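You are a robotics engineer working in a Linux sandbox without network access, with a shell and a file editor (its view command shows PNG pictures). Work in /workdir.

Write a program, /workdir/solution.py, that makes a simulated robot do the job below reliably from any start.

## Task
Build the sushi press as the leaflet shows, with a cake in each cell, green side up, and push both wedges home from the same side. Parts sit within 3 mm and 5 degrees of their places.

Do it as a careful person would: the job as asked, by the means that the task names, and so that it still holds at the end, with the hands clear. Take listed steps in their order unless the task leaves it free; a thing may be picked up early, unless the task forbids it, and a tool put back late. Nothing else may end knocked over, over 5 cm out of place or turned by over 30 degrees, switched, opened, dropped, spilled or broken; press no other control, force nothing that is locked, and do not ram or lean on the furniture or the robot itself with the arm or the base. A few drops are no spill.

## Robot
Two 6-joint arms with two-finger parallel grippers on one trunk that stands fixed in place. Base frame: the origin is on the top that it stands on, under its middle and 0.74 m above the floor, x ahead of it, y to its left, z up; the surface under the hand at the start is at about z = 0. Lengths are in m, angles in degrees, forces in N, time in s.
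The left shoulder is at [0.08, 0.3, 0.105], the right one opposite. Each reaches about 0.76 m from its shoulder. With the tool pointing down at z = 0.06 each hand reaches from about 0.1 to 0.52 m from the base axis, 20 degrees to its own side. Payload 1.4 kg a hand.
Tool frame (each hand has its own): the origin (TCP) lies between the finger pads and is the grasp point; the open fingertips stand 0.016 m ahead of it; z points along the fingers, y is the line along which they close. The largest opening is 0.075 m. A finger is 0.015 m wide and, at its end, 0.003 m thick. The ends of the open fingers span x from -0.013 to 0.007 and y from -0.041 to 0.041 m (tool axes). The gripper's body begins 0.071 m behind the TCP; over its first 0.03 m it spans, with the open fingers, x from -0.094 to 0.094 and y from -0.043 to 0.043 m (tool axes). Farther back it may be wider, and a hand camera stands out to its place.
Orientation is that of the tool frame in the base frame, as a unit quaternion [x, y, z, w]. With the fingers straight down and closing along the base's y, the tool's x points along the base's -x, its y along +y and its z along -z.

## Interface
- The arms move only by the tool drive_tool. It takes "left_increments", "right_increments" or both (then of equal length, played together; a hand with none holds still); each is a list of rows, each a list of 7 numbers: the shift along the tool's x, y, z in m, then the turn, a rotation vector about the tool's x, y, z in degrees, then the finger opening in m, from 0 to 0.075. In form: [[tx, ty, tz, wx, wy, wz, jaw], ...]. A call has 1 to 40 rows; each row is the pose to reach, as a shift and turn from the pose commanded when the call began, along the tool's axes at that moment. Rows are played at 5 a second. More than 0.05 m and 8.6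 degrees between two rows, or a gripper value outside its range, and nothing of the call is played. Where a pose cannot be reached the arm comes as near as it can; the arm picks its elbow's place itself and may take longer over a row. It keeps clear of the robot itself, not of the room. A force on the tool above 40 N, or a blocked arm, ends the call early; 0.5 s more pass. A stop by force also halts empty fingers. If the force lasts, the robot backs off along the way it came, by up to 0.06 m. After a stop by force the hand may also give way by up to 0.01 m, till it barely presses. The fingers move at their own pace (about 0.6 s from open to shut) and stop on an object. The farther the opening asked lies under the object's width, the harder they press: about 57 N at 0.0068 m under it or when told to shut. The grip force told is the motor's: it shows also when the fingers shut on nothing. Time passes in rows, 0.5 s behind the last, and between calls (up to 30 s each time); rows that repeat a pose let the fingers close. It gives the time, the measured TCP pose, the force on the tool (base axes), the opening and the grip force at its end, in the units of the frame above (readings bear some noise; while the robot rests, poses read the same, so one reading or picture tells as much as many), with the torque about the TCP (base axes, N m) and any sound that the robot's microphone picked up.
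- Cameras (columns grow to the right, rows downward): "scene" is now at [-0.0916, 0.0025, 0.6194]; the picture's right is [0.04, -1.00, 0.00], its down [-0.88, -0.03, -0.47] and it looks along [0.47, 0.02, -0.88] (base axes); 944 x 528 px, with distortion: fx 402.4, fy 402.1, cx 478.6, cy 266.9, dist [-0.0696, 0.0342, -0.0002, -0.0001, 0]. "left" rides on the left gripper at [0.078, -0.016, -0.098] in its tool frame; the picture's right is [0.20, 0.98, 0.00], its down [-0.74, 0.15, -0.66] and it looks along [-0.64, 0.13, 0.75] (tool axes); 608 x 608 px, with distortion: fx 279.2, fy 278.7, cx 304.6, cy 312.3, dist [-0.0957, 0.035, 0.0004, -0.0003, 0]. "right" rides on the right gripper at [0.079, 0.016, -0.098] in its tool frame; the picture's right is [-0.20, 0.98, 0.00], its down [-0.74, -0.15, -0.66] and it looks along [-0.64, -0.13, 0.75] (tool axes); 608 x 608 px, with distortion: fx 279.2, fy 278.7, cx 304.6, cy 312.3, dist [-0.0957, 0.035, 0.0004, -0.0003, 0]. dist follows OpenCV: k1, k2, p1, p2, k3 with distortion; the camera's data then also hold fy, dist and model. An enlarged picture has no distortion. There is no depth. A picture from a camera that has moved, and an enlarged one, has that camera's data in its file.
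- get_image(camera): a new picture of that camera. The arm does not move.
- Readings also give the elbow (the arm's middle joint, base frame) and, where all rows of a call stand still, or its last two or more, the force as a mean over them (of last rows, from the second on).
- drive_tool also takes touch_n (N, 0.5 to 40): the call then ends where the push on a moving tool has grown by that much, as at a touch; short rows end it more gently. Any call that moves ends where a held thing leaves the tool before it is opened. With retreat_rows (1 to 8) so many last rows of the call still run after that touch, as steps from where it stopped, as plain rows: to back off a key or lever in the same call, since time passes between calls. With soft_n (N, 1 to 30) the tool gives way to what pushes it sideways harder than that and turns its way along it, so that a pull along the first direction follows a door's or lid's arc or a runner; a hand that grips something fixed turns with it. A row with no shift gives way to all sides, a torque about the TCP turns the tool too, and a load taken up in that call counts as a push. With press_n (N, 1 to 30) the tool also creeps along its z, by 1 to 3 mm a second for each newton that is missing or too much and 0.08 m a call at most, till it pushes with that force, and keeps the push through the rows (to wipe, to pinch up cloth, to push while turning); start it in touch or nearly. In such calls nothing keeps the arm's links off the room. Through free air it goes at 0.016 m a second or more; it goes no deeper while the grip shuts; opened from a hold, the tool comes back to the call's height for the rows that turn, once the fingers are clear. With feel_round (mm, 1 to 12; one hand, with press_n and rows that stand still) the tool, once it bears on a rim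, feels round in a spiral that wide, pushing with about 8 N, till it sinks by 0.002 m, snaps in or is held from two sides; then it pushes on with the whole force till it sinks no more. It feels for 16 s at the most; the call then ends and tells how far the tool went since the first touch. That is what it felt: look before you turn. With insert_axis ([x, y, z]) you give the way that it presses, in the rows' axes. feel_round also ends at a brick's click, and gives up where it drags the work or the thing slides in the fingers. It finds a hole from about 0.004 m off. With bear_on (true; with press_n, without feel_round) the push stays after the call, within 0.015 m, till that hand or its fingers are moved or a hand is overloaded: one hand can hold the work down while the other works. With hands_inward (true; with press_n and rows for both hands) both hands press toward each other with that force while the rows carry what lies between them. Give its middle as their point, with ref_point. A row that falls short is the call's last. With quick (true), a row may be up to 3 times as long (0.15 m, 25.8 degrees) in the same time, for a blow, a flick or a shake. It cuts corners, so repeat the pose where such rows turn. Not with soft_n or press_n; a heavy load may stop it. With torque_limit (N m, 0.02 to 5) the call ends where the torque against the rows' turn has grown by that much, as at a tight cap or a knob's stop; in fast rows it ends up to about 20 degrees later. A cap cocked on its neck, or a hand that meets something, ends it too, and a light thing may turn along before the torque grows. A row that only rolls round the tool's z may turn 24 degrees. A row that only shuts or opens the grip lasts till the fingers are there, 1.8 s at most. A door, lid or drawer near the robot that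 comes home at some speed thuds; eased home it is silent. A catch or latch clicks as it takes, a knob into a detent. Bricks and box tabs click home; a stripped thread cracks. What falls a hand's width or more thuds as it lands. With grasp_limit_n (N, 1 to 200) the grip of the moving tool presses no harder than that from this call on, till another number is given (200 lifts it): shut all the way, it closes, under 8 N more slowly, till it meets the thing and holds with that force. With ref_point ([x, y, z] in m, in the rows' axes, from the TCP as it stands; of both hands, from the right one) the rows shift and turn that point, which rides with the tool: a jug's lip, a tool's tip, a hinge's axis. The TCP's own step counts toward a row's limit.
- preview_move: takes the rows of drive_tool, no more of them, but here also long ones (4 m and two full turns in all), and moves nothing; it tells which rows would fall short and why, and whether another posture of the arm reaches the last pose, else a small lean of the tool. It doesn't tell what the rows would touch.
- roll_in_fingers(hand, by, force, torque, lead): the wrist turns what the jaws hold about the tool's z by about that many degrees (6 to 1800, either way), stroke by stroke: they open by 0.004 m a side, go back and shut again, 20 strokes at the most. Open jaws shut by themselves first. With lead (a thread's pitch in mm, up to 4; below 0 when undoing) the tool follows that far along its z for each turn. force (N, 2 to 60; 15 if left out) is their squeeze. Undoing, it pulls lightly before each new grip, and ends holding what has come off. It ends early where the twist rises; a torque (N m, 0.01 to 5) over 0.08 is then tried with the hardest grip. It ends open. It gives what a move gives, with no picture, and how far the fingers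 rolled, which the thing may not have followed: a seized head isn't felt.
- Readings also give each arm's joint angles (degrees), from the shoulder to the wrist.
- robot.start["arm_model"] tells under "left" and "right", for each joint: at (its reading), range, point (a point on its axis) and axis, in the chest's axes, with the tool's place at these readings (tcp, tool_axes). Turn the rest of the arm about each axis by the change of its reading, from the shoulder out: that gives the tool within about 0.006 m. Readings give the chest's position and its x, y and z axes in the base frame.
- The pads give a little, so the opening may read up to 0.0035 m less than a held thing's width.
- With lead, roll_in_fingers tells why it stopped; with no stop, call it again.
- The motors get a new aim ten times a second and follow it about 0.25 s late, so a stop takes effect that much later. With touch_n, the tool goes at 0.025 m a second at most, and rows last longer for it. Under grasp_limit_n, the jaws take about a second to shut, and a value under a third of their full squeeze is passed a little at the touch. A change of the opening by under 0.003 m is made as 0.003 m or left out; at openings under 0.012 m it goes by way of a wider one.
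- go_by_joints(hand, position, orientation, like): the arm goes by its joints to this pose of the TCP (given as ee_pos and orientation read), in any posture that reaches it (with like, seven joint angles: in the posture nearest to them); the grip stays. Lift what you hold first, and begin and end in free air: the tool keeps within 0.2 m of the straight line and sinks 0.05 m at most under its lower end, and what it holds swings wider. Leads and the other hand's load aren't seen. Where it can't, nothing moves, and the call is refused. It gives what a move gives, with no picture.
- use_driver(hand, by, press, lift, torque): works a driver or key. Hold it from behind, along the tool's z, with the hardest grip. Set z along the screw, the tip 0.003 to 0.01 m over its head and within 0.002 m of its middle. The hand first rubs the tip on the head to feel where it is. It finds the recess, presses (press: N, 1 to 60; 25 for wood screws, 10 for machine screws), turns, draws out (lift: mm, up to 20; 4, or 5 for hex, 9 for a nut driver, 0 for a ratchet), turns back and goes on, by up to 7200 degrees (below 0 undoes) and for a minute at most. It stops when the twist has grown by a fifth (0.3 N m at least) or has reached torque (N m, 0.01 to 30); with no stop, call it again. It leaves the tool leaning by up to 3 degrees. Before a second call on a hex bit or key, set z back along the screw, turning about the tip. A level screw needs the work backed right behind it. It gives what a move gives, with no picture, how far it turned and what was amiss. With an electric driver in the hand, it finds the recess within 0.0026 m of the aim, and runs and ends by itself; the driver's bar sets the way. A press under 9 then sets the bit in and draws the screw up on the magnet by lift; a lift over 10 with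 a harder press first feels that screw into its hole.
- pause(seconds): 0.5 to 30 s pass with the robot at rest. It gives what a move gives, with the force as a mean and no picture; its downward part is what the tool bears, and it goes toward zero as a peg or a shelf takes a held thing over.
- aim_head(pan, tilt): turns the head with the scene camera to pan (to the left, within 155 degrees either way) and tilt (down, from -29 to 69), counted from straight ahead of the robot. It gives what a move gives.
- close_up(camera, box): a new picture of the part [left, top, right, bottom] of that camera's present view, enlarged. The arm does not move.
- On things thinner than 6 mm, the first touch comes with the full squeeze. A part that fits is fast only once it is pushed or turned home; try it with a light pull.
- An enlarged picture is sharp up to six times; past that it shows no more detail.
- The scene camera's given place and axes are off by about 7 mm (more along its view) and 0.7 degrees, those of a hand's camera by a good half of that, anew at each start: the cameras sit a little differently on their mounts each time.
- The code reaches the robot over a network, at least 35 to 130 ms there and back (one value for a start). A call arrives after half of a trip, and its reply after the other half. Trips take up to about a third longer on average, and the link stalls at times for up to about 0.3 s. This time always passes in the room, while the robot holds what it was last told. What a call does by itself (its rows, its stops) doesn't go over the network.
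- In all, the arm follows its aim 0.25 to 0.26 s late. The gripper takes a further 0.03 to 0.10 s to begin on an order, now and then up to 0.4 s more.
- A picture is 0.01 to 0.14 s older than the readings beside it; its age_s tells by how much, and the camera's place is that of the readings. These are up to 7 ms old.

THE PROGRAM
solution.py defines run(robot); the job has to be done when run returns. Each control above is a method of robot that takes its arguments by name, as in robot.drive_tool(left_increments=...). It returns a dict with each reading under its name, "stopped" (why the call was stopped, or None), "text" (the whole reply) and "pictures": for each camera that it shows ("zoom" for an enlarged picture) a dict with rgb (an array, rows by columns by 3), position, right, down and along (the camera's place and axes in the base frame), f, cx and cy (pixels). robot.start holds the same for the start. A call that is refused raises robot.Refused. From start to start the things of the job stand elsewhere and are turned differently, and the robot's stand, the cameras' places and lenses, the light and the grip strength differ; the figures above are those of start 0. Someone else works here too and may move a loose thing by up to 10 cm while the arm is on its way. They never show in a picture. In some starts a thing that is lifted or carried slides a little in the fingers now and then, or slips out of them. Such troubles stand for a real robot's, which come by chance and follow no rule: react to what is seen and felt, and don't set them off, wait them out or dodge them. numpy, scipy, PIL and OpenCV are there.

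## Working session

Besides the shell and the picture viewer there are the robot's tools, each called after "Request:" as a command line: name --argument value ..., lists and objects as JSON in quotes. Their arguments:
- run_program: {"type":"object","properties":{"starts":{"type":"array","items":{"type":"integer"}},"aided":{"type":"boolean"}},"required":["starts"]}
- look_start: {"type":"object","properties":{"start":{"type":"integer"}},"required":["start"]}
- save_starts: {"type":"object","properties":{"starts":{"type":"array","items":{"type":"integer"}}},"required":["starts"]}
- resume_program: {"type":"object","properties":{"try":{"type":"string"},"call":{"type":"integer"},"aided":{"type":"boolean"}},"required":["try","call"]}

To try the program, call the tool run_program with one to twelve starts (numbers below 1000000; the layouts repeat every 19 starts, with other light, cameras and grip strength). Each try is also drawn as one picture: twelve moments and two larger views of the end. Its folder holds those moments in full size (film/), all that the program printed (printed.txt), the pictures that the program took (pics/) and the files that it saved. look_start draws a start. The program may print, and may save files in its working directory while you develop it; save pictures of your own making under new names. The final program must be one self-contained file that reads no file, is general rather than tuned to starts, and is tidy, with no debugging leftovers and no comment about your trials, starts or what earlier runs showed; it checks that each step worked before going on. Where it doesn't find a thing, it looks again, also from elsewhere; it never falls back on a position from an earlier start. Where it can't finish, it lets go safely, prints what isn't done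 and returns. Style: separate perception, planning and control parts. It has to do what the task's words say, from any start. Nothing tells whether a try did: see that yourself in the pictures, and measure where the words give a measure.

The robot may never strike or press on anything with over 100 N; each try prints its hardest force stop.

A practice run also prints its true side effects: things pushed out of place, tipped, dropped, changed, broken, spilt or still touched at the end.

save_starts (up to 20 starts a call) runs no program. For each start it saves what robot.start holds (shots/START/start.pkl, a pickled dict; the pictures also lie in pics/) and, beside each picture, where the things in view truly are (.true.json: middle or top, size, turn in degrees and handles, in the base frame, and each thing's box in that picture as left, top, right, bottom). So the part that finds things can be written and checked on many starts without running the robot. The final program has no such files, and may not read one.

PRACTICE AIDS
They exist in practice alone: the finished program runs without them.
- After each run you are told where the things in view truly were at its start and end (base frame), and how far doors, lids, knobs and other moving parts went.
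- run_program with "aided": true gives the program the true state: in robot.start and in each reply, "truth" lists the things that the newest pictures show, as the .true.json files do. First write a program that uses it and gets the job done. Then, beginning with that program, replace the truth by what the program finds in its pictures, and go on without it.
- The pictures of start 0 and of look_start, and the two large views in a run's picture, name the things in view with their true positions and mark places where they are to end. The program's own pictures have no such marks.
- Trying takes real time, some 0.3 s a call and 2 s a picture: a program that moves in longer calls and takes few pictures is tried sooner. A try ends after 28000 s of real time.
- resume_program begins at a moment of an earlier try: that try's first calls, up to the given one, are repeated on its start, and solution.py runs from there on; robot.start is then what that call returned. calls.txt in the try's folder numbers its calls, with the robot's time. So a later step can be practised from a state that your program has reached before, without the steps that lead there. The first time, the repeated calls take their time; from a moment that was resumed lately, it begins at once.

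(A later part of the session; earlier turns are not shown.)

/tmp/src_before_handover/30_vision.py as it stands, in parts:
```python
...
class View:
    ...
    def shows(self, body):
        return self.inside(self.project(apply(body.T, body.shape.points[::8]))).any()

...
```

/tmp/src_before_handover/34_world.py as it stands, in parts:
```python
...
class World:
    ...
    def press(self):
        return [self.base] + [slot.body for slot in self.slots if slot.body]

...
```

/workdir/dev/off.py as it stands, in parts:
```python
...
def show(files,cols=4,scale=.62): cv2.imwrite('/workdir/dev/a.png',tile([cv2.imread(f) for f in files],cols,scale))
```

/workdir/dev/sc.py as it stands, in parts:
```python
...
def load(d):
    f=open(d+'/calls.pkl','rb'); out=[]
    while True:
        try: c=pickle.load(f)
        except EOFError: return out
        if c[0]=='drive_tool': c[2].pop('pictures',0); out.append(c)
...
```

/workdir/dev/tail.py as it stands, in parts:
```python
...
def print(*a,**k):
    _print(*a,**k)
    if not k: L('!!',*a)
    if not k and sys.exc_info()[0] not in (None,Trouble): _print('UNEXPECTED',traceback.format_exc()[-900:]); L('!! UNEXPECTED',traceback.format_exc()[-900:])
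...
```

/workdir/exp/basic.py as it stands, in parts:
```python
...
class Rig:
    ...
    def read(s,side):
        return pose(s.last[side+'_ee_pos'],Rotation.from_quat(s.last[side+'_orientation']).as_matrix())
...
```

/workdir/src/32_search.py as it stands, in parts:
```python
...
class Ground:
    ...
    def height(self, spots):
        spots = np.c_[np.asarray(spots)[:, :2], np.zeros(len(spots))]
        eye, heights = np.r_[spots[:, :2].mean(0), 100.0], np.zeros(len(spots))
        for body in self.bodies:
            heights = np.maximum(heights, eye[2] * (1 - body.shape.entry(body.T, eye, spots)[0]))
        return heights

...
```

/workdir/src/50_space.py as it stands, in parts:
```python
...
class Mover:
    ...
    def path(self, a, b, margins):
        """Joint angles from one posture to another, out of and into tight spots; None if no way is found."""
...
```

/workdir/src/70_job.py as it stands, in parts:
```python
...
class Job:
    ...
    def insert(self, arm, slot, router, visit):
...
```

```bash
cd /workdir && awk 'length>120 {f=FILENAME; sub("src/","",f); print substr(f,1,2)":"FNR":"$0}' src/*.py | cut -c1-175
```

```text
20:109:        """Where the rays from the eye enter the shape at pose T, in shares of the way to the points; and which solid."""
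24:39:    feet = [loft([(both(22.9, x), both(25.7), 0), (both(24.4, x), both(27.2), 3), (both(24.4, x), both(27.2), 16)], PALE)
24:60:    stalks = [prism(zip(8.72 * k + 4.3 * np.cos(angles), 25.55 + 4.25 * np.sin(angles)), both(24.3), GREEN) for k in range(-2, 3)]
24:65:    """A stretch of the leaflet, measured up its slope. Its printed frame shows like the rim of a panel that stands proud."""
24:83:RACKS = Shape([block(both(21, 58), both(3, y + s * (6.5 if abs(y) < 60 else 8.5)), (0, 16)) for y in (-90, -30, 30, 90) for s in (-1, 1)]
24:103:    solids = [Solid((cake.centre + (solid.corners - cake.centre) * scale) / MM, solid.material) for solid in cake.solids]
30:58:        covariance = np.outer(deviation, deviation) * [[1, a, b], [a, 1, c], [b, c, 1]] + np.diag([0.01, 0.01, 0.1]) ** 2
30:61:        errors[clipped] = np.maximum(errors[clipped], -0.8 * np.broadcast_to(np.float32(deviation), errors.shape)[clipped])
30:62:        density[..., material] += weight * np.linalg.det(root) * (1 + ((errors @ root.T.astype(np.float32)) ** 2).sum(-1) / 4) ** -3.5
30:90:        """The colour of the table: the least warm of the larger areas in front of the robot. None if too little shows."""
30:101:        """Tells the materials by their colour against the table's. On a board, dark wood is told by the board's own colour."""
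30:129:                    cv2.polylines(mask, [outline], True, 1, int(np.clip(grow * self.focal[0] / local[:, 2].mean(), 1, 100)))
30:189:        return float((self._grains(cake, points, np.array(list(itertools.product(np.arange(-2, 3) / 2, repeat=2)))) @ pattern).max())
30:192:        grey, scale = np.log(self.smooth.mean(-1) + 4), self.focal[0] * MM / np.linalg.norm(cake.middle() - self.camera.T[:3, 3])
30:253:        shown = np.where(self.facing.min(1, keepdims=True) < 0, grazed * (grazed * outward).sum(1, keepdims=True), outward)
30:302:        self.offsets = steps[2:-2] + np.clip((after - before) / np.maximum(2 * (2 * here - before - after), 1e-6), -0.5, 0.5)
30:436:        field = ndimage.grey_dilation(padded, structure=-0.35 * (np.arange(-int(2 * width), int(2 * width) + 1)[None] / width) ** 2)
32:67:        """Keeps a body flat on what is under it, unless that is uneven. Slack (mm) and twist (degrees) are level play."""
32:77:            return Prior(body, body.level_spread((slack, slack, 0.6), (play, play, twist)), moved(level, (heights[0] - bottom) * Z))
32:85:    What is explained says nothing, but a cake may lie on the press. Of the boards, the parts that may lie on them say nothing.
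32:92:        strange = cake_like & view.covered(press, 2 * MM) & ~view.covered([body for body in explained if body.kind == 'cake'], 4 * MM)
32:103:        """For poses given as rotations and positions: how well the colours fit inside the outline and just beyond it."""
32:116:            values = cv2.remap(layers, u / w, np.clip(v / w, 0, height - 1) + np.float32(materials * height), cv2.INTER_NEAREST)
32:195:        prior = ground.resting_prior(body, slack + 0.02 * body.shape.radius / MM, np.clip(0.25 / body.shape.radius, 2.2, 6.0))
32:236:                sightings += evidence.sightings(kind, ground, zone, count + 3 + 3 * of_boards, [] if large else views[:number])
32:245:        return sum(b.kind == body.kind and b.quality > least + 0.12 for b in best_of(fitted, wanted)) < wanted[body.kind]
34:8:# The wedges go 1.75 mm deeper than the leaflet draws them, so that their heavy heads cannot tip them over the bar's edge.
34:73:                     + [block(xs, (s * 625, s * 1500), (0, top)) for s in (-1, 1) for xs, top in (((-900, 400), 110), ((20, 400), 300))])
34:96:        return {kind: COUNTS[kind] - len(self.of_kind(kind)) for kind in kinds if len(self.of_kind(kind)) < COUNTS[kind]}
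40:59:    MASSES = ((1, (0, 0, 0.13), 1.0), (2, (0.125, 0, 0.05), 0.9), (3, (0.06, 0, 0.02), 0.75), (5, (0.09, 0, -0.015), 0.75))
50:45:                least = min(least, float((planes[..., :3] @ cloud.points.T + planes[..., 3:]).max(0).min()) - cloud.room)
50:86:        """The least gap to the obstacles, were the load to hang lower by `sag`; that to the arm itself; the lowest point's height."""
50:98:        """The least gap in a posture. That to the arm itself counts less, as the robot keeps a margin of its own there."""
50:105:        """Whether a posture is one for travelling in: well above the table, with room all round and more under a load."""
50:128:            end = pose(T[:3, 3] + up * Z + back * home - front * X, rotation(np.cross(Z, home) * lean * DEG) @ T[:3, :3])
50:149:            goal = np.clip(a + (b - a) * rng.random() + rng.normal(size=6) * width - np.array([0, 12, 0, 10, 0, 0]) * DEG,
50:188:                                      if in_sight(T[:3, 3], target[None], hiders, 0.0)[0] and self.is_free(q, 26 * MM)), count))
52:65:        super().__init__(kind, square @ PAD @ turn(X, askew[0]) @ turn(Z, askew[1]) @ OFF_PAD if any(askew) else square, width * MM)
52:83:        return Pinch(self.kind, self.faces, self.square @ PAD @ shift(x, 0, z) @ turn(Y, spin) @ OFF_PAD, self.askew + (lean, twist))
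52:94:            grips += [Pinch(kind, faces, frame((np.array(anchor) + depth * z) * MM, z, closing) @ OFF_PAD) for closing in (y, -y)]
54:64:        self.spaces = {side: Space(world.obstacles(without=body) + arm_nodes(calibrations[other], PARKED[other], WIDEST))
54:67:        self.seat_strains = {side: np.min([strain(calibrations[side], T @ self.grip_poses, (slot.clear - slot.drops[0]) * self.way)
54:72:        """The best way for the open hand to and from a part; None if there is none. To take it, the hand must keep clear of it."""
54:94:            least = min([gap] + [mover.gap(calibration.rough_joints(moved(T, share * away))) for share in (1, 0.6, 0.3)])
54:161:        """Poses in which the part could rest on the bare table, their prices, and a guess at the price from there on."""
54:177:                prices.append(RELAY_PRICE + 0.25 * size[2] / size[:2].min() + 2 * np.maximum(1 - room / (45 * MM), 0) + 3 * remote)
54:186:        """For parts that all lie as `rest` does: the price of the direct route, were nothing in the way of taking them."""
54:203:        guesses[usable] = np.where(hand_bottom(tools) > LOWEST, strain(self.calibrations[side], tools, 30 * MM * Z), np.inf)
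54:224:        """For a part that sits too askew in the fingers to be set down level: a visit that lowers it to the table as it is."""
54:278:        return min(((price + take.cost, take) for price, take in takes if take), key=lambda t: t[0], default=(0, None))[1]
54:293:        return min([3 * RELAY_PRICE] + [(self.take_strains(side, self.body.T) + self.seat_strains[side]).min() for side in SIDES])
54:296:        """Where the held part goes: into the slot or, if that is too hard with this grip, onto the table or into the other hand."""
54:305:    """The router of the loose part that is best for the slot, and the visit that takes it; None if none can be taken."""
54:311:    order = sorted(itertools.permutations(range(len(bodies))), key=lambda p: sum(guesses[i][k] for k, i in enumerate(p)))
54:326:    """The visit in which one finger bears on the back of a post while the other pushes the wedge to its depth, or further.
54:339:            T = base @ frame(pads, along, sign * closing) @ shift(z=4 * MM) @ turn(Y, sway * DEG) @ shift(z=-4 * MM) @ OFF_PAD
56:10:                         (0.15, 0.2, 0.25), (-0.1, 0, 0.1), (0.09, 0.14, 0.2), (0, 30, -30, 60, -60), (0, 25, -25), (0, 15, -15))])
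56:14:    """The best gap and opening for a hand that comes or goes along its z while the other one holds the part with `mate`."""
56:20:            gap = min(gap, *(space.gap(hand_clouds(grip.T @ shift(z=-share * HANDOVER_APPROACH), jaw, mount)) for share in (0.3, 0.6, 1)))
56:36:        if all(Mover(router.calibrations[side], Space(router.world.obstacles(without=router.body) + links[OTHER_SIDE[side]]), jaws[side],
56:37:                     (inverse(grip.T), PART_CLOUDS[grip.kind])).is_free(qs[side], 14 * MM) for side, grip in grips.items()):
56:43:    """The price from here on and the visit in which the other hand takes the held part over, if that costs under `limit`."""
60:50:            yield [tool_pose(side, q) for q in np.transpose([np.interp(stations, rows, joint) for joint in np.transpose(qs)])]
60:66:        return pose(readings[f'{self.side}_ee_pos'], Rotation.from_quat(readings[f'{self.side}_orientation']).as_matrix())
60:102:            self.command = blend(poses[-1], self.reading, max(0.45 if missed > 1.8 * MM else 0.12, 1 / (self.free_moves + 1)))
60:122:        return self.drive(line(self.command, goal, max(8 * MM, length / 38), max(3 * DEG, angle / 38)) + [goal], **options)
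60:149:        for attempt, (squeeze, share) in enumerate([(1.0, 0.9)] + [(1.5, 0.9)] * 4 + [(2.0, 0.9)] * 4 + [(2.0, 0.94)] * 4, 1):
62:14:    pixels = flat * (1 + lens['dist'][0] * square + lens['dist'][1] * square ** 2) * lens['f'] + (lens['cx'], lens['cy'])
62:36:    priors = [Prior(body, spread(2 + out / (4 * MM), twist + out / (3 * MM), pose(body.shape.centre)), moved(home, out * base.T[:3, 2]))
62:40:        priors += [Prior(body, spread(4, 8, pose(body.shape.centre)), home @ lying('cake', tumble)) for tumble in tumbles]
62:127:        share, number, _ = locate(pairs, self.world.bodies, Prior(base, base.level_spread((2, 2, 0.01), (0.01, 0.01, 1))), 2)
62:151:                share, number, _ = locate([(view, body) for view in views], world.bodies, Prior(body, spread(0.7, 0.5)), 3)
62:206:        """Searches for the missing things of some kinds; again after a find, which may have drawn attention from others."""
62:211:            found = search(wanted, views, world.bodies, world.zone() + ((0, 0), (0.03, -0.03)), least, world.refuted)[:total]
62:228:            priors = [(world.ground() if body.kind in RESTS else Ground([])).resting_prior(body, 20, 5) for body in things]
62:229:            refine([(view, body) for view in views for body in things], world.bodies, priors + [self.scene_prior], reach)
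62:246:        wider = Prior(arm.camera, prior.covariance + carried_over(spread((1.5, 1.5, 0.5), 0.3), self.world.base.T, before), prior.mean)
62:270:            green, grain = (view.green_match(self.world.bodies), view.grain_match(body)) if body.kind == 'cake' else (0.0, 0.0)
62:271:            fits.append((share + green + grain - handicap * bool(fits) - 0.002 * prior.cost(), share, len(fits), body.T))
62:278:        """Finds how the held part sits in the fingers: as it was taken, or slid between the pads. False if it doesn't show.
62:286:            body.shape = squashed_cake(int(np.abs(pads[:3, 1]).argmax()), min(1.0, round(arm.width() / arm.held_width, 2)))
62:313:        """Shifts the bar along itself to where the scene camera shows its ends. The hand's camera sees little but its sides."""
62:337:            play = carried_over(camera_prior.covariance, arm.camera.T, T) + spread(1.5, min(4.0, 0.1 / body.shape.radius))
70:60:            gains = [np.linalg.slogdet(arm.calibration.expected_camera(q)[1])[1] - 2 * travel(arm.q, q) for q in postures]
70:89:        """Searches with the hands' cameras for missing parts where the scene camera could not see; for a needed kind, everywhere."""
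70:90:        grid = np.stack(np.meshgrid(*[np.arange(*span, 0.02) for span in self.world.zone()], [0.02], indexing='ij'), -1)[:, :, 0]
70:100:            target = spots[(ndimage.gaussian_filter(weights.reshape(grid.shape[:2]), 3).ravel() * (weights > 0)).argmax()]
70:160:        """Brings the open fingers round a part and shuts them. The grip counts as a failed one till it has proved good."""
70:216:        """Carries the held part to a pose; False if a look before the last stretch shows that it has slid in the fingers."""
70:343:        return reached and np.linalg.norm(arm.held.corners() - before, axis=1).max() < (3.5 if arm.held.kind == 'cake' else 2.5) * MM
70:468:        there = [body for body in world.loose() if body.kind == slot.kind and slot.is_near(world.base, body.middle(), 15 * MM)]
70:469:        fallen = world.missing([slot.kind]) and world.lost_at is not None and slot.is_near(world.base, world.lost_at, 0.1)
```

```bash
cd /workdir && rm -rf /tmp/src_before_tidy && cp -r src /tmp/src_before_tidy && python3 - <<'EOF'
import sys; sys.path.insert(0,'dev'); from ed import *
sub('src/20_solids.py','"""Where the rays from the eye enter the shape at pose T, in shares of the way to the points; and which solid."""','"""Where rays from the eye enter the shape at pose T, in shares of the way to the points; and which solid."""')
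sub('src/24_shapes.py','"""A stretch of the leaflet, measured up its slope. Its printed frame shows like the rim of a panel that stands proud."""','"""A stretch of the leaflet, measured up its slope. Its printed frame shows like the rim of a raised panel."""')
sub('src/30_vision.py','"""The colour of the table: the least warm of the larger areas in front of the robot. None if too little shows."""','"""The table\'s colour: the least warm of the larger areas in front of the robot. None if too little shows."""',
 '"""Tells the materials by their colour against the table\'s. On a board, dark wood is told by the board\'s own colour."""','"""Tells the materials by their colour against the table\'s; on a board, dark wood against the board\'s."""')
sub('src/32_search.py','"""Keeps a body flat on what is under it, unless that is uneven. Slack (mm) and twist (degrees) are level play."""','"""Keeps a body flat on what is under it, unless that is uneven. It may slide by slack (mm) and twist (°)."""'.replace(' (°)',''),
 '    What is explained says nothing, but a cake may lie on the press. Of the boards, the parts that may lie on them say nothing.','    What is explained says nothing, but a cake may lie on the press.\n    Of the boards, the parts that may lie on them say nothing.',
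 '"""For poses given as rotations and positions: how well the colours fit inside the outline and just beyond it."""','"""For poses given as rotations and positions: how well the colours fit in the outline and just beyond it."""')
sub('src/34_world.py',"# The wedges go 1.75 mm deeper than the leaflet draws them, so that their heavy heads cannot tip them over the bar's edge.","# The wedges go 1.75 mm deeper than the leaflet draws them, so that their heavy heads cannot tip them off the bar.")
sub('src/50_space.py','"""The least gap to the obstacles, were the load to hang lower by `sag`; that to the arm itself; the lowest point\'s height."""','"""The least gap to the obstacles, with the load lower by `sag`; that to the arm itself; the least height."""',
 '"""The least gap in a posture. That to the arm itself counts less, as the robot keeps a margin of its own there."""','"""The least gap in a posture. That to the arm itself counts less, as the robot keeps its own margin there."""',
 '"""Whether a posture is one for travelling in: well above the table, with room all round and more under a load."""','"""Whether a posture is fit for travel: well above the table, with room all round and more under a load."""')
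sub('src/54_routes.py','"""The best way for the open hand to and from a part; None if there is none. To take it, the hand must keep clear of it."""','"""The best way for the open hand to and from a part, or None. A hand that takes it must keep clear of it."""',
 '"""Poses in which the part could rest on the bare table, their prices, and a guess at the price from there on."""','"""Poses in which the part could rest on the bare table, their prices, and guesses at the prices onward."""',
 '"""For parts that all lie as `rest` does: the price of the direct route, were nothing in the way of taking them."""','"""For parts that all lie as `rest` does: the price of the direct route, were there room to take them."""',
 '"""For a part that sits too askew in the fingers to be set down level: a visit that lowers it to the table as it is."""','"""For a part too askew in the fingers to be set down level: a visit that lowers it to the table as it is."""',
 '"""Where the held part goes: into the slot or, if that is too hard with this grip, onto the table or into the other hand."""','"""Where the held part goes: into the slot or, if this grip is bad for that, to the table or the other hand."""',
 '"""The router of the loose part that is best for the slot, and the visit that takes it; None if none can be taken."""','"""The router of the best loose part for the slot, and the visit that takes it; None if none can be taken."""',
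 '"""The visit in which one finger bears on the back of a post while the other pushes the wedge to its depth, or further.','"""The visit in which one finger bears on a post\'s back while the other pushes the wedge to its depth, or further.')
sub('src/56_handover.py','"""The best gap and opening for a hand that comes or goes along its z while the other one holds the part with `mate`."""','"""The best gap and opening for a hand that comes or goes along its z while the other holds the part by `mate`."""',
 '"""The price from here on and the visit in which the other hand takes the held part over, if that costs under `limit`."""','"""The price from here on and the visit in which the other hand takes the part over, if cheaper than `limit`."""')
sub('src/62_eyes.py','"""Searches for the missing things of some kinds; again after a find, which may have drawn attention from others."""','"""Searches for the missing things of some kinds; again after a find, which may have outshone others."""',
 '"""Finds how the held part sits in the fingers: as it was taken, or slid between the pads. False if it doesn\'t show.','"""Finds how the held part sits in the fingers: as taken, or slid between the pads. False if it doesn\'t show.',
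 '"""Shifts the bar along itself to where the scene camera shows its ends. The hand\'s camera sees little but its sides."""','"""Shifts the bar along itself to where the scene camera shows its ends, which the hand\'s camera misses."""')
sub('src/70_job.py','"""Searches with the hands\' cameras for missing parts where the scene camera could not see; for a needed kind, everywhere."""','"""Searches with the hands\' cameras where the scene camera could not see; for a needed kind, everywhere."""',
 '"""Brings the open fingers round a part and shuts them. The grip counts as a failed one till it has proved good."""','"""Brings the open fingers round a part and shuts them. The grip counts as failed till it has proved good."""',
 '"""Carries the held part to a pose; False if a look before the last stretch shows that it has slid in the fingers."""','"""Carries the held part to a pose; False if a look before the last stretch shows that it has slid."""')
EOF
cat > dev/wrap.py <<'EOF'
import glob,tokenize,io,ast,sys
W=120
def wrap_file(path):
    src=open(path).read(); left=[]
    for _ in range(200):
        lines=src.split('\n'); n=next((i for i,l in enumerate(lines) if len(l)>W and i not in left),None)
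        if n is None: break
        toks=list(tokenize.generate_tokens(io.StringIO(src).readline)); stack=[]; opts=[]
        for a,b in zip(toks,toks[1:]):
            if a.string in '([{' and a.type==tokenize.OP: stack.append(a.end[1])
            if a.string in ')]}' and a.type==tokenize.OP: stack.pop()
            if b.start[0]==n+1 and a.end[0]==n+1 and stack and a.end[1]<=W:
                kind={'for':0,'if':1,'else':1.5,'and':2,'or':2,'+':3,'-':3.5,'@':4,'*':4}.get(b.string) if b.start[1]>a.end[1] else None
                if a.string==',': kind=2.2
                if kind is None or (b.string in '+-*' and a.string==',' and 0): continue
                rest=stack[-1]+len(lines[n])-b.start[1]
                if rest<=W: opts.append((len(stack)*10+kind+abs(a.end[1]-rest)/200+max(0,stack[-1]-50)/4,a.end[1],b.start[1],stack[-1]))
        if not opts: left.append(n); print(path,n+1,'CANNOT',lines[n].strip()); continue
        _,e,s,ind=min(opts); l=lines[n]; lines[n:n+1]=[l[:e],' '*ind+l[s:]]; print('\n'.join(lines[n:n+2]))
        new='\n'.join(lines); assert ast.dump(ast.parse(new))==ast.dump(ast.parse(src)); src=new
    if len(sys.argv)>1: open(path,'w').write(src)
for p in sorted(glob.glob('src/*.py')): wrap_file(p)
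EOF
python3 dev/wrap.py | cut -c1-200
```

```text
    feet = [loft([(both(22.9, x), both(25.7), 0), (both(24.4, x), both(27.2), 3), (both(24.4, x), both(27.2), 16)],
                 PALE)
    stalks = [prism(zip(8.72 * k + 4.3 * np.cos(angles), 25.55 + 4.25 * np.sin(angles)), both(24.3), GREEN)
              for k in range(-2, 3)]
RACKS = Shape([block(both(21, 58), both(3, y + s * (6.5 if abs(y) < 60 else 8.5)), (0, 16))
               for y in (-90, -30, 30, 90) for s in (-1, 1)]
    solids = [Solid((cake.centre + (solid.corners - cake.centre) * scale) / MM, solid.material)
              for solid in cake.solids]
        covariance = np.outer(deviation,
                              deviation) * [[1, a, b], [a, 1, c], [b, c, 1]] + np.diag([0.01, 0.01, 0.1]) ** 2
        errors[clipped] = np.maximum(errors[clipped],
                                     -0.8 * np.broadcast_to(np.float32(deviation), errors.shape)[clipped])
src/30_vision.py 64 CANNOT density[..., material] += weight * np.linalg.det(root) * (1 + ((errors @ root.T.astype(np.float32)) ** 2).sum(-1) / 4) ** -3.5
                    cv2.polylines(mask, [outline], True, 1,
                                  int(np.clip(grow * self.focal[0] / local[:, 2].mean(), 1, 100)))
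        return float((self._grains(cake, points, np.array(list(itertools.product(np.arange(-2, 3) / 2, repeat=2))))
                      @ pattern).max())
        grey, scale = np.log(self.smooth.mean(-1)
                             + 4), self.focal[0] * MM / np.linalg.norm(cake.middle() - self.camera.T[:3, 3])
        shown = np.where(self.facing.min(1, keepdims=True) < 0,
                         grazed * (grazed * outward).sum(1, keepdims=True), outward)
        self.offsets = steps[2:-2] + np.clip((after - before) / np.maximum(2 * (2 * here - before - after), 1e-6),
                                             -0.5, 0.5)
        field = ndimage.grey_dilation(padded, structure=-0.35
                                      * (np.arange(-int(2 * width), int(2 * width) + 1)[None] / width) ** 2)
            return Prior(body, body.level_spread((slack, slack, 0.6), (play, play, twist)),
                         moved(level, (heights[0] - bottom) * Z))
        strange = cake_like & view.covered(press, 2 * MM) & ~view.covered([body for body in explained
                                                                           if body.kind == 'cake'], 4 * MM)
            values = cv2.remap(layers, u / w, np.clip(v / w, 0, height - 1) + np.float32(materials * height),
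                               cv2.INTER_NEAREST)
        prior = ground.resting_prior(body, slack + 0.02 * body.shape.radius / MM,
                                     np.clip(0.25 / body.shape.radius, 2.2, 6.0))
                sightings += evidence.sightings(kind, ground, zone, count + 3 + 3 * of_boards, []
                                                if large else views[:number])
        return sum(b.kind == body.kind and b.quality > least + 0.12
                   for b in best_of(fitted, wanted)) < wanted[body.kind]
                     + [block(xs, (s * 625, s * 1500), (0, top)) for s in (-1, 1)
                        for xs, top in (((-900, 400), 110), ((20, 400), 300))])
        return {kind: COUNTS[kind] - len(self.of_kind(kind))
                for kind in kinds if len(self.of_kind(kind)) < COUNTS[kind]}
    MASSES = ((1, (0, 0, 0.13), 1.0), (2, (0.125, 0, 0.05), 0.9),
              (3, (0.06, 0, 0.02), 0.75), (5, (0.09, 0, -0.015), 0.75))
                least = min(least,
                            float((planes[..., :3] @ cloud.points.T + planes[..., 3:]).max(0).min()) - cloud.room)
            end = pose(T[:3, 3] + up * Z + back * home - front * X,
                       rotation(np.cross(Z, home) * lean * DEG) @ T[:3, :3])
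            goal = np.clip(a + (b - a) * rng.random()
                           + rng.normal(size=6) * width - np.array([0, 12, 0, 10, 0, 0]) * DEG,
                                      if in_sight(T[:3, 3], target[None], hiders, 0.0)[0] and self.is_free(q, 26 * MM)),
                                     count))
        super().__init__(kind, square @ PAD @ turn(X, askew[0]) @ turn(Z, askew[1]) @ OFF_PAD
                         if any(askew) else square, width * MM)
        return Pinch(self.kind, self.faces, self.square @ PAD @ shift(x, 0, z) @ turn(Y, spin) @ OFF_PAD,
                     self.askew + (lean, twist))
            grips += [Pinch(kind, faces, frame((np.array(anchor) + depth * z) * MM, z, closing) @ OFF_PAD)
                      for closing in (y, -y)]
        self.spaces = {side: Space(world.obstacles(without=body)
                                   + arm_nodes(calibrations[other], PARKED[other], WIDEST))
        self.seat_strains = {side: np.min([strain(calibrations[side], T @ self.grip_poses,
                                                  (slot.clear - slot.drops[0]) * self.way)
            least = min([gap]
                        + [mover.gap(calibration.rough_joints(moved(T, share * away))) for share in (1, 0.6, 0.3)])
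                prices.append(RELAY_PRICE + 0.25 * size[2] / size[:2].min()
                              + 2 * np.maximum(1 - room / (45 * MM), 0) + 3 * remote)
        guesses[usable] = np.where(hand_bottom(tools) > LOWEST,
                                   strain(self.calibrations[side], tools, 30 * MM * Z), np.inf)
        return min(((price + take.cost, take) for price, take in takes if take),
                   key=lambda t: t[0], default=(0, None))[1]
        return min([3 * RELAY_PRICE]
                   + [(self.take_strains(side, self.body.T) + self.seat_strains[side]).min() for side in SIDES])
    order = sorted(itertools.permutations(range(len(bodies))),
                   key=lambda p: sum(guesses[i][k] for k, i in enumerate(p)))
            T = base @ frame(pads, along,
                             sign * closing) @ shift(z=4 * MM) @ turn(Y, sway * DEG) @ shift(z=-4 * MM) @ OFF_PAD
                         (0.15, 0.2, 0.25), (-0.1, 0, 0.1), (0.09, 0.14, 0.2), (0, 30, -30, 60, -60),
                                                                        (0, 25, -25), (0, 15, -15))])
            gap = min(gap, *(space.gap(hand_clouds(grip.T @ shift(z=-share * HANDOVER_APPROACH), jaw, mount))
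                             for share in (0.3, 0.6, 1)))
        if all(Mover(router.calibrations[side],
                     Space(router.world.obstacles(without=router.body) + links[OTHER_SIDE[side]]), jaws[side],
                     (inverse(grip.T), PART_CLOUDS[grip.kind])).is_free(qs[side], 14 * MM)
               for side, grip in grips.items()):
            yield [tool_pose(side, q)
                   for q in np.transpose([np.interp(stations, rows, joint) for joint in np.transpose(qs)])]
        return pose(readings[f'{self.side}_ee_pos'],
                    Rotation.from_quat(readings[f'{self.side}_orientation']).as_matrix())
            self.command = blend(poses[-1], self.reading,
                                 max(0.45 if missed > 1.8 * MM else 0.12, 1 / (self.free_moves + 1)))
        return self.drive(line(self.command, goal, max(8 * MM, length / 38), max(3 * DEG, angle / 38)) + [goal],
                          **options)
        for attempt, (squeeze,
                      share) in enumerate([(1.0, 0.9)] + [(1.5, 0.9)] * 4 + [(2.0, 0.9)] * 4 + [(2.0, 0.94)] * 4, 1):
    pixels = flat * (1 + lens['dist'][0] * square
                     + lens['dist'][1] * square ** 2) * lens['f'] + (lens['cx'], lens['cy'])
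    priors = [Prior(body, spread(2 + out / (4 * MM), twist + out / (3 * MM), pose(body.shape.centre)),
                    moved(home, out * base.T[:3, 2]))
        priors += [Prior(body, spread(4, 8, pose(body.shape.centre)), home @ lying('cake', tumble))
                   for tumble in tumbles]
        share, number, _ = locate(pairs, self.world.bodies,
                                  Prior(base, base.level_spread((2, 2, 0.01), (0.01, 0.01, 1))), 2)
                share, number, _ = locate([(view, body) for view in views],
                                          world.bodies, Prior(body, spread(0.7, 0.5)), 3)
            found = search(wanted, views, world.bodies, world.zone() + ((0, 0), (0.03, -0.03)),
                           least, world.refuted)[:total]
            priors = [(world.ground() if body.kind in RESTS else Ground([])).resting_prior(body, 20, 5)
                      for body in things]
            refine([(view, body) for view in views for body in things],
                   world.bodies, priors + [self.scene_prior], reach)
        wider = Prior(arm.camera, prior.covariance
                      + carried_over(spread((1.5, 1.5, 0.5), 0.3), self.world.base.T, before), prior.mean)
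            green, grain = (view.green_match(self.world.bodies),
                            view.grain_match(body)) if body.kind == 'cake' else (0.0, 0.0)
            fits.append((share + green + grain - handicap * bool(fits) - 0.002 * prior.cost(),
                         share, len(fits), body.T))
            body.shape = squashed_cake(int(np.abs(pads[:3, 1]).argmax()),
                                       min(1.0, round(arm.width() / arm.held_width, 2)))
            play = carried_over(camera_prior.covariance, arm.camera.T,
                                T) + spread(1.5, min(4.0, 0.1 / body.shape.radius))
            gains = [np.linalg.slogdet(arm.calibration.expected_camera(q)[1])[1] - 2 * travel(arm.q, q)
                     for q in postures]
        grid = np.stack(np.meshgrid(*[np.arange(*span, 0.02) for span in self.world.zone()], [0.02], indexing='ij'),
                        -1)[:, :, 0]
            target = spots[(ndimage.gaussian_filter(weights.reshape(grid.shape[:2]), 3).ravel()
                            * (weights > 0)).argmax()]
        return reached and np.linalg.norm(arm.held.corners() - before,
                                          axis=1).max() < (3.5 if arm.held.kind == 'cake' else 2.5) * MM
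        there = [body for body in world.loose()
                 if body.kind == slot.kind and slot.is_near(world.base, body.middle(), 15 * MM)]
        fallen = world.missing([slot.kind]) and world.lost_at is not None and slot.is_near(world.base,
                                                                                           world.lost_at, 0.1)
```

```bash
cd /workdir && p(){ sed -n "$2p" src/$1*.py; echo --; }; p 30 54,63; p 30 186,194; p 30 434,437; p 32 90,94; p 32 234,239; p 50 147,151; p 50 186,189; p 52 60,66; p 40 58,59; ls dev/*.py | tr '\n' ' '
```

```text
    clipped = (rgb > (242, 242, 999)) & (rgb[..., 2:] < 228)
    density = np.zeros(rgb.shape[:-1] + (8,), np.float32)
    density[..., OTHER] = 2.0
    for material, weight, mean, deviation, (a, b, c) in COLOURS:
        covariance = np.outer(deviation, deviation) * [[1, a, b], [a, 1, c], [b, c, 1]] + np.diag([0.01, 0.01, 0.1]) ** 2
        root = np.linalg.inv(np.linalg.cholesky(covariance))
        errors = features - np.float32(mean)
        errors[clipped] = np.maximum(errors[clipped], -0.8 * np.broadcast_to(np.float32(deviation), errors.shape)[clipped])
        density[..., material] += weight * np.linalg.det(root) * (1 + ((errors @ root.T.astype(np.float32)) ** 2).sum(-1) / 4) ** -3.5
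    return density / density.sum(-1, keepdims=True)
--
        if cake.grain is None:
            return 0.0
        points, pattern = cake.grain
        return float((self._grains(cake, points, np.array(list(itertools.product(np.arange(-2, 3) / 2, repeat=2)))) @ pattern).max())

    def _grains(self, cake, points, shifts):
        grey, scale = np.log(self.smooth.mean(-1) + 4), self.focal[0] * MM / np.linalg.norm(cake.middle() - self.camera.T[:3, 3])
        fine, broad = (cv2.GaussianBlur(grey, (0, 0), width * scale) for width in (0.4, 1.3))
        patterns = np.tanh(sample(fine - broad, self.project(apply(cake.T, points)) + scale * shifts[:, None]) / 0.04)
--
    width = max(reach / 12, 1.5)
    while True:
        field = ndimage.grey_dilation(padded, structure=-0.35 * (np.arange(-int(2 * width), int(2 * width) + 1)[None] / width) ** 2)
        field = np.maximum(field, 0).astype(np.float32)
--
        self.view = view
        press = [body for body in explained if body.kind == 'base' or body.carrier in explained]
        cake_like = cv2.blur(view.chances[..., GREEN] + view.chances[..., RICE], (5, 5)) > 0.6
        strange = cake_like & view.covered(press, 2 * MM) & ~view.covered([body for body in explained if body.kind == 'cake'], 4 * MM)
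        self.free = ~view.covered(explained, 2 * MM) | strange
--
        for kind, count in wanted.items():
            large = SHAPES[kind].radius > 75 * MM
            if not large or view is views[-1]:
                sightings += evidence.sightings(kind, ground, zone, count + 3 + 3 * of_boards, [] if large else views[:number])
    tried, fitted = [], []

--
            grown, other = trees[attempt % 2], trees[1 - attempt % 2]
            width = min(1.0, 0.3 + attempt / 60) * np.array([25, 30, 30, 35, 30, 40]) * DEG
            goal = np.clip(a + (b - a) * rng.random() + rng.normal(size=6) * width - np.array([0, 12, 0, 10, 0, 0]) * DEG,
                           JOINT_LOW + 3 * DEG, JOINT_HIGH - 3 * DEG)
            near = min(grown, key=lambda node: travel(node[0], goal))
--
        fit = joint_margin(qs) > 6 * DEG
        return list(itertools.islice((q for q, T in zip(qs[fit], cameras[fit])
                                      if in_sight(T[:3, 3], target[None], hiders, 0.0)[0] and self.is_free(q, 26 * MM)), count))

--
    The hand may come askew (lean and twist, about its x and z); the part then turns as the pads close, into `square`.
    """

    def __init__(self, kind, faces, square, askew=(0.0, 0.0)):
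        axis, width, price = faces[:3]
        super().__init__(kind, square @ PAD @ turn(X, askew[0]) @ turn(Z, askew[1]) @ OFF_PAD if any(askew) else square, width * MM)
        self.faces, self.square, self.askew = faces, square, np.array(askew)
--
    DEVIATIONS = np.r_[[1.6 * DEG] * 6, [7 * MM] * 3, [0.8 * DEG] * 3, [3 * MM] * 3, [0.35 * DEG] * 3, [0.12 * DEG] * 3]
    MASSES = ((1, (0, 0, 0.13), 1.0), (2, (0.125, 0, 0.05), 0.9), (3, (0.06, 0, 0.02), 0.75), (5, (0.09, 0, -0.015), 0.75))
--
dev/bf.py dev/bf2.py dev/c1.py dev/c2.py dev/c3.py dev/cake.py dev/cc.py dev/cc2.py dev/cc3.py dev/ce.py dev/ce2.py dev/cg.py dev/cg2.py dev/cg3.py dev/cs.py dev/d1.py dev/dups.py dev/ed.py dev/f1.py dev/f2.py dev/f3.py dev/f4.py dev/f5.py dev/f6.py dev/f7.py dev/fake.py dev/fr.py dev/g1.py dev/gv.py dev/hw.py dev/k1.py dev/lf.py dev/lib.py dev/m1.py dev/off.py dev/op.py dev/p1.py dev/p2.py dev/patch.py dev/patch0.py dev/pics.py dev/pmodels.py dev/q.py dev/q2.py dev/q3.py dev/r1.py dev/r2.py dev/r3.py dev/replay.py dev/rs.py dev/rw.py dev/s1.py dev/s2.py dev/s3.py dev/sc.py dev/sr.py dev/ss.py dev/st.py dev/sv.py dev/sv1.py dev/sv2.py dev/sv3.py dev/sv4.py dev/sv5.py dev/t1.py dev/t2.py dev/t3.py dev/t4.py dev/t5.py dev/t6.py dev/t7.py dev/tail.py dev/tile.py dev/tl.py dev/vlib.py dev/w1.py dev/w2.py dev/w3.py dev/wedge.py dev/wrap.py dev/wt.py 
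```

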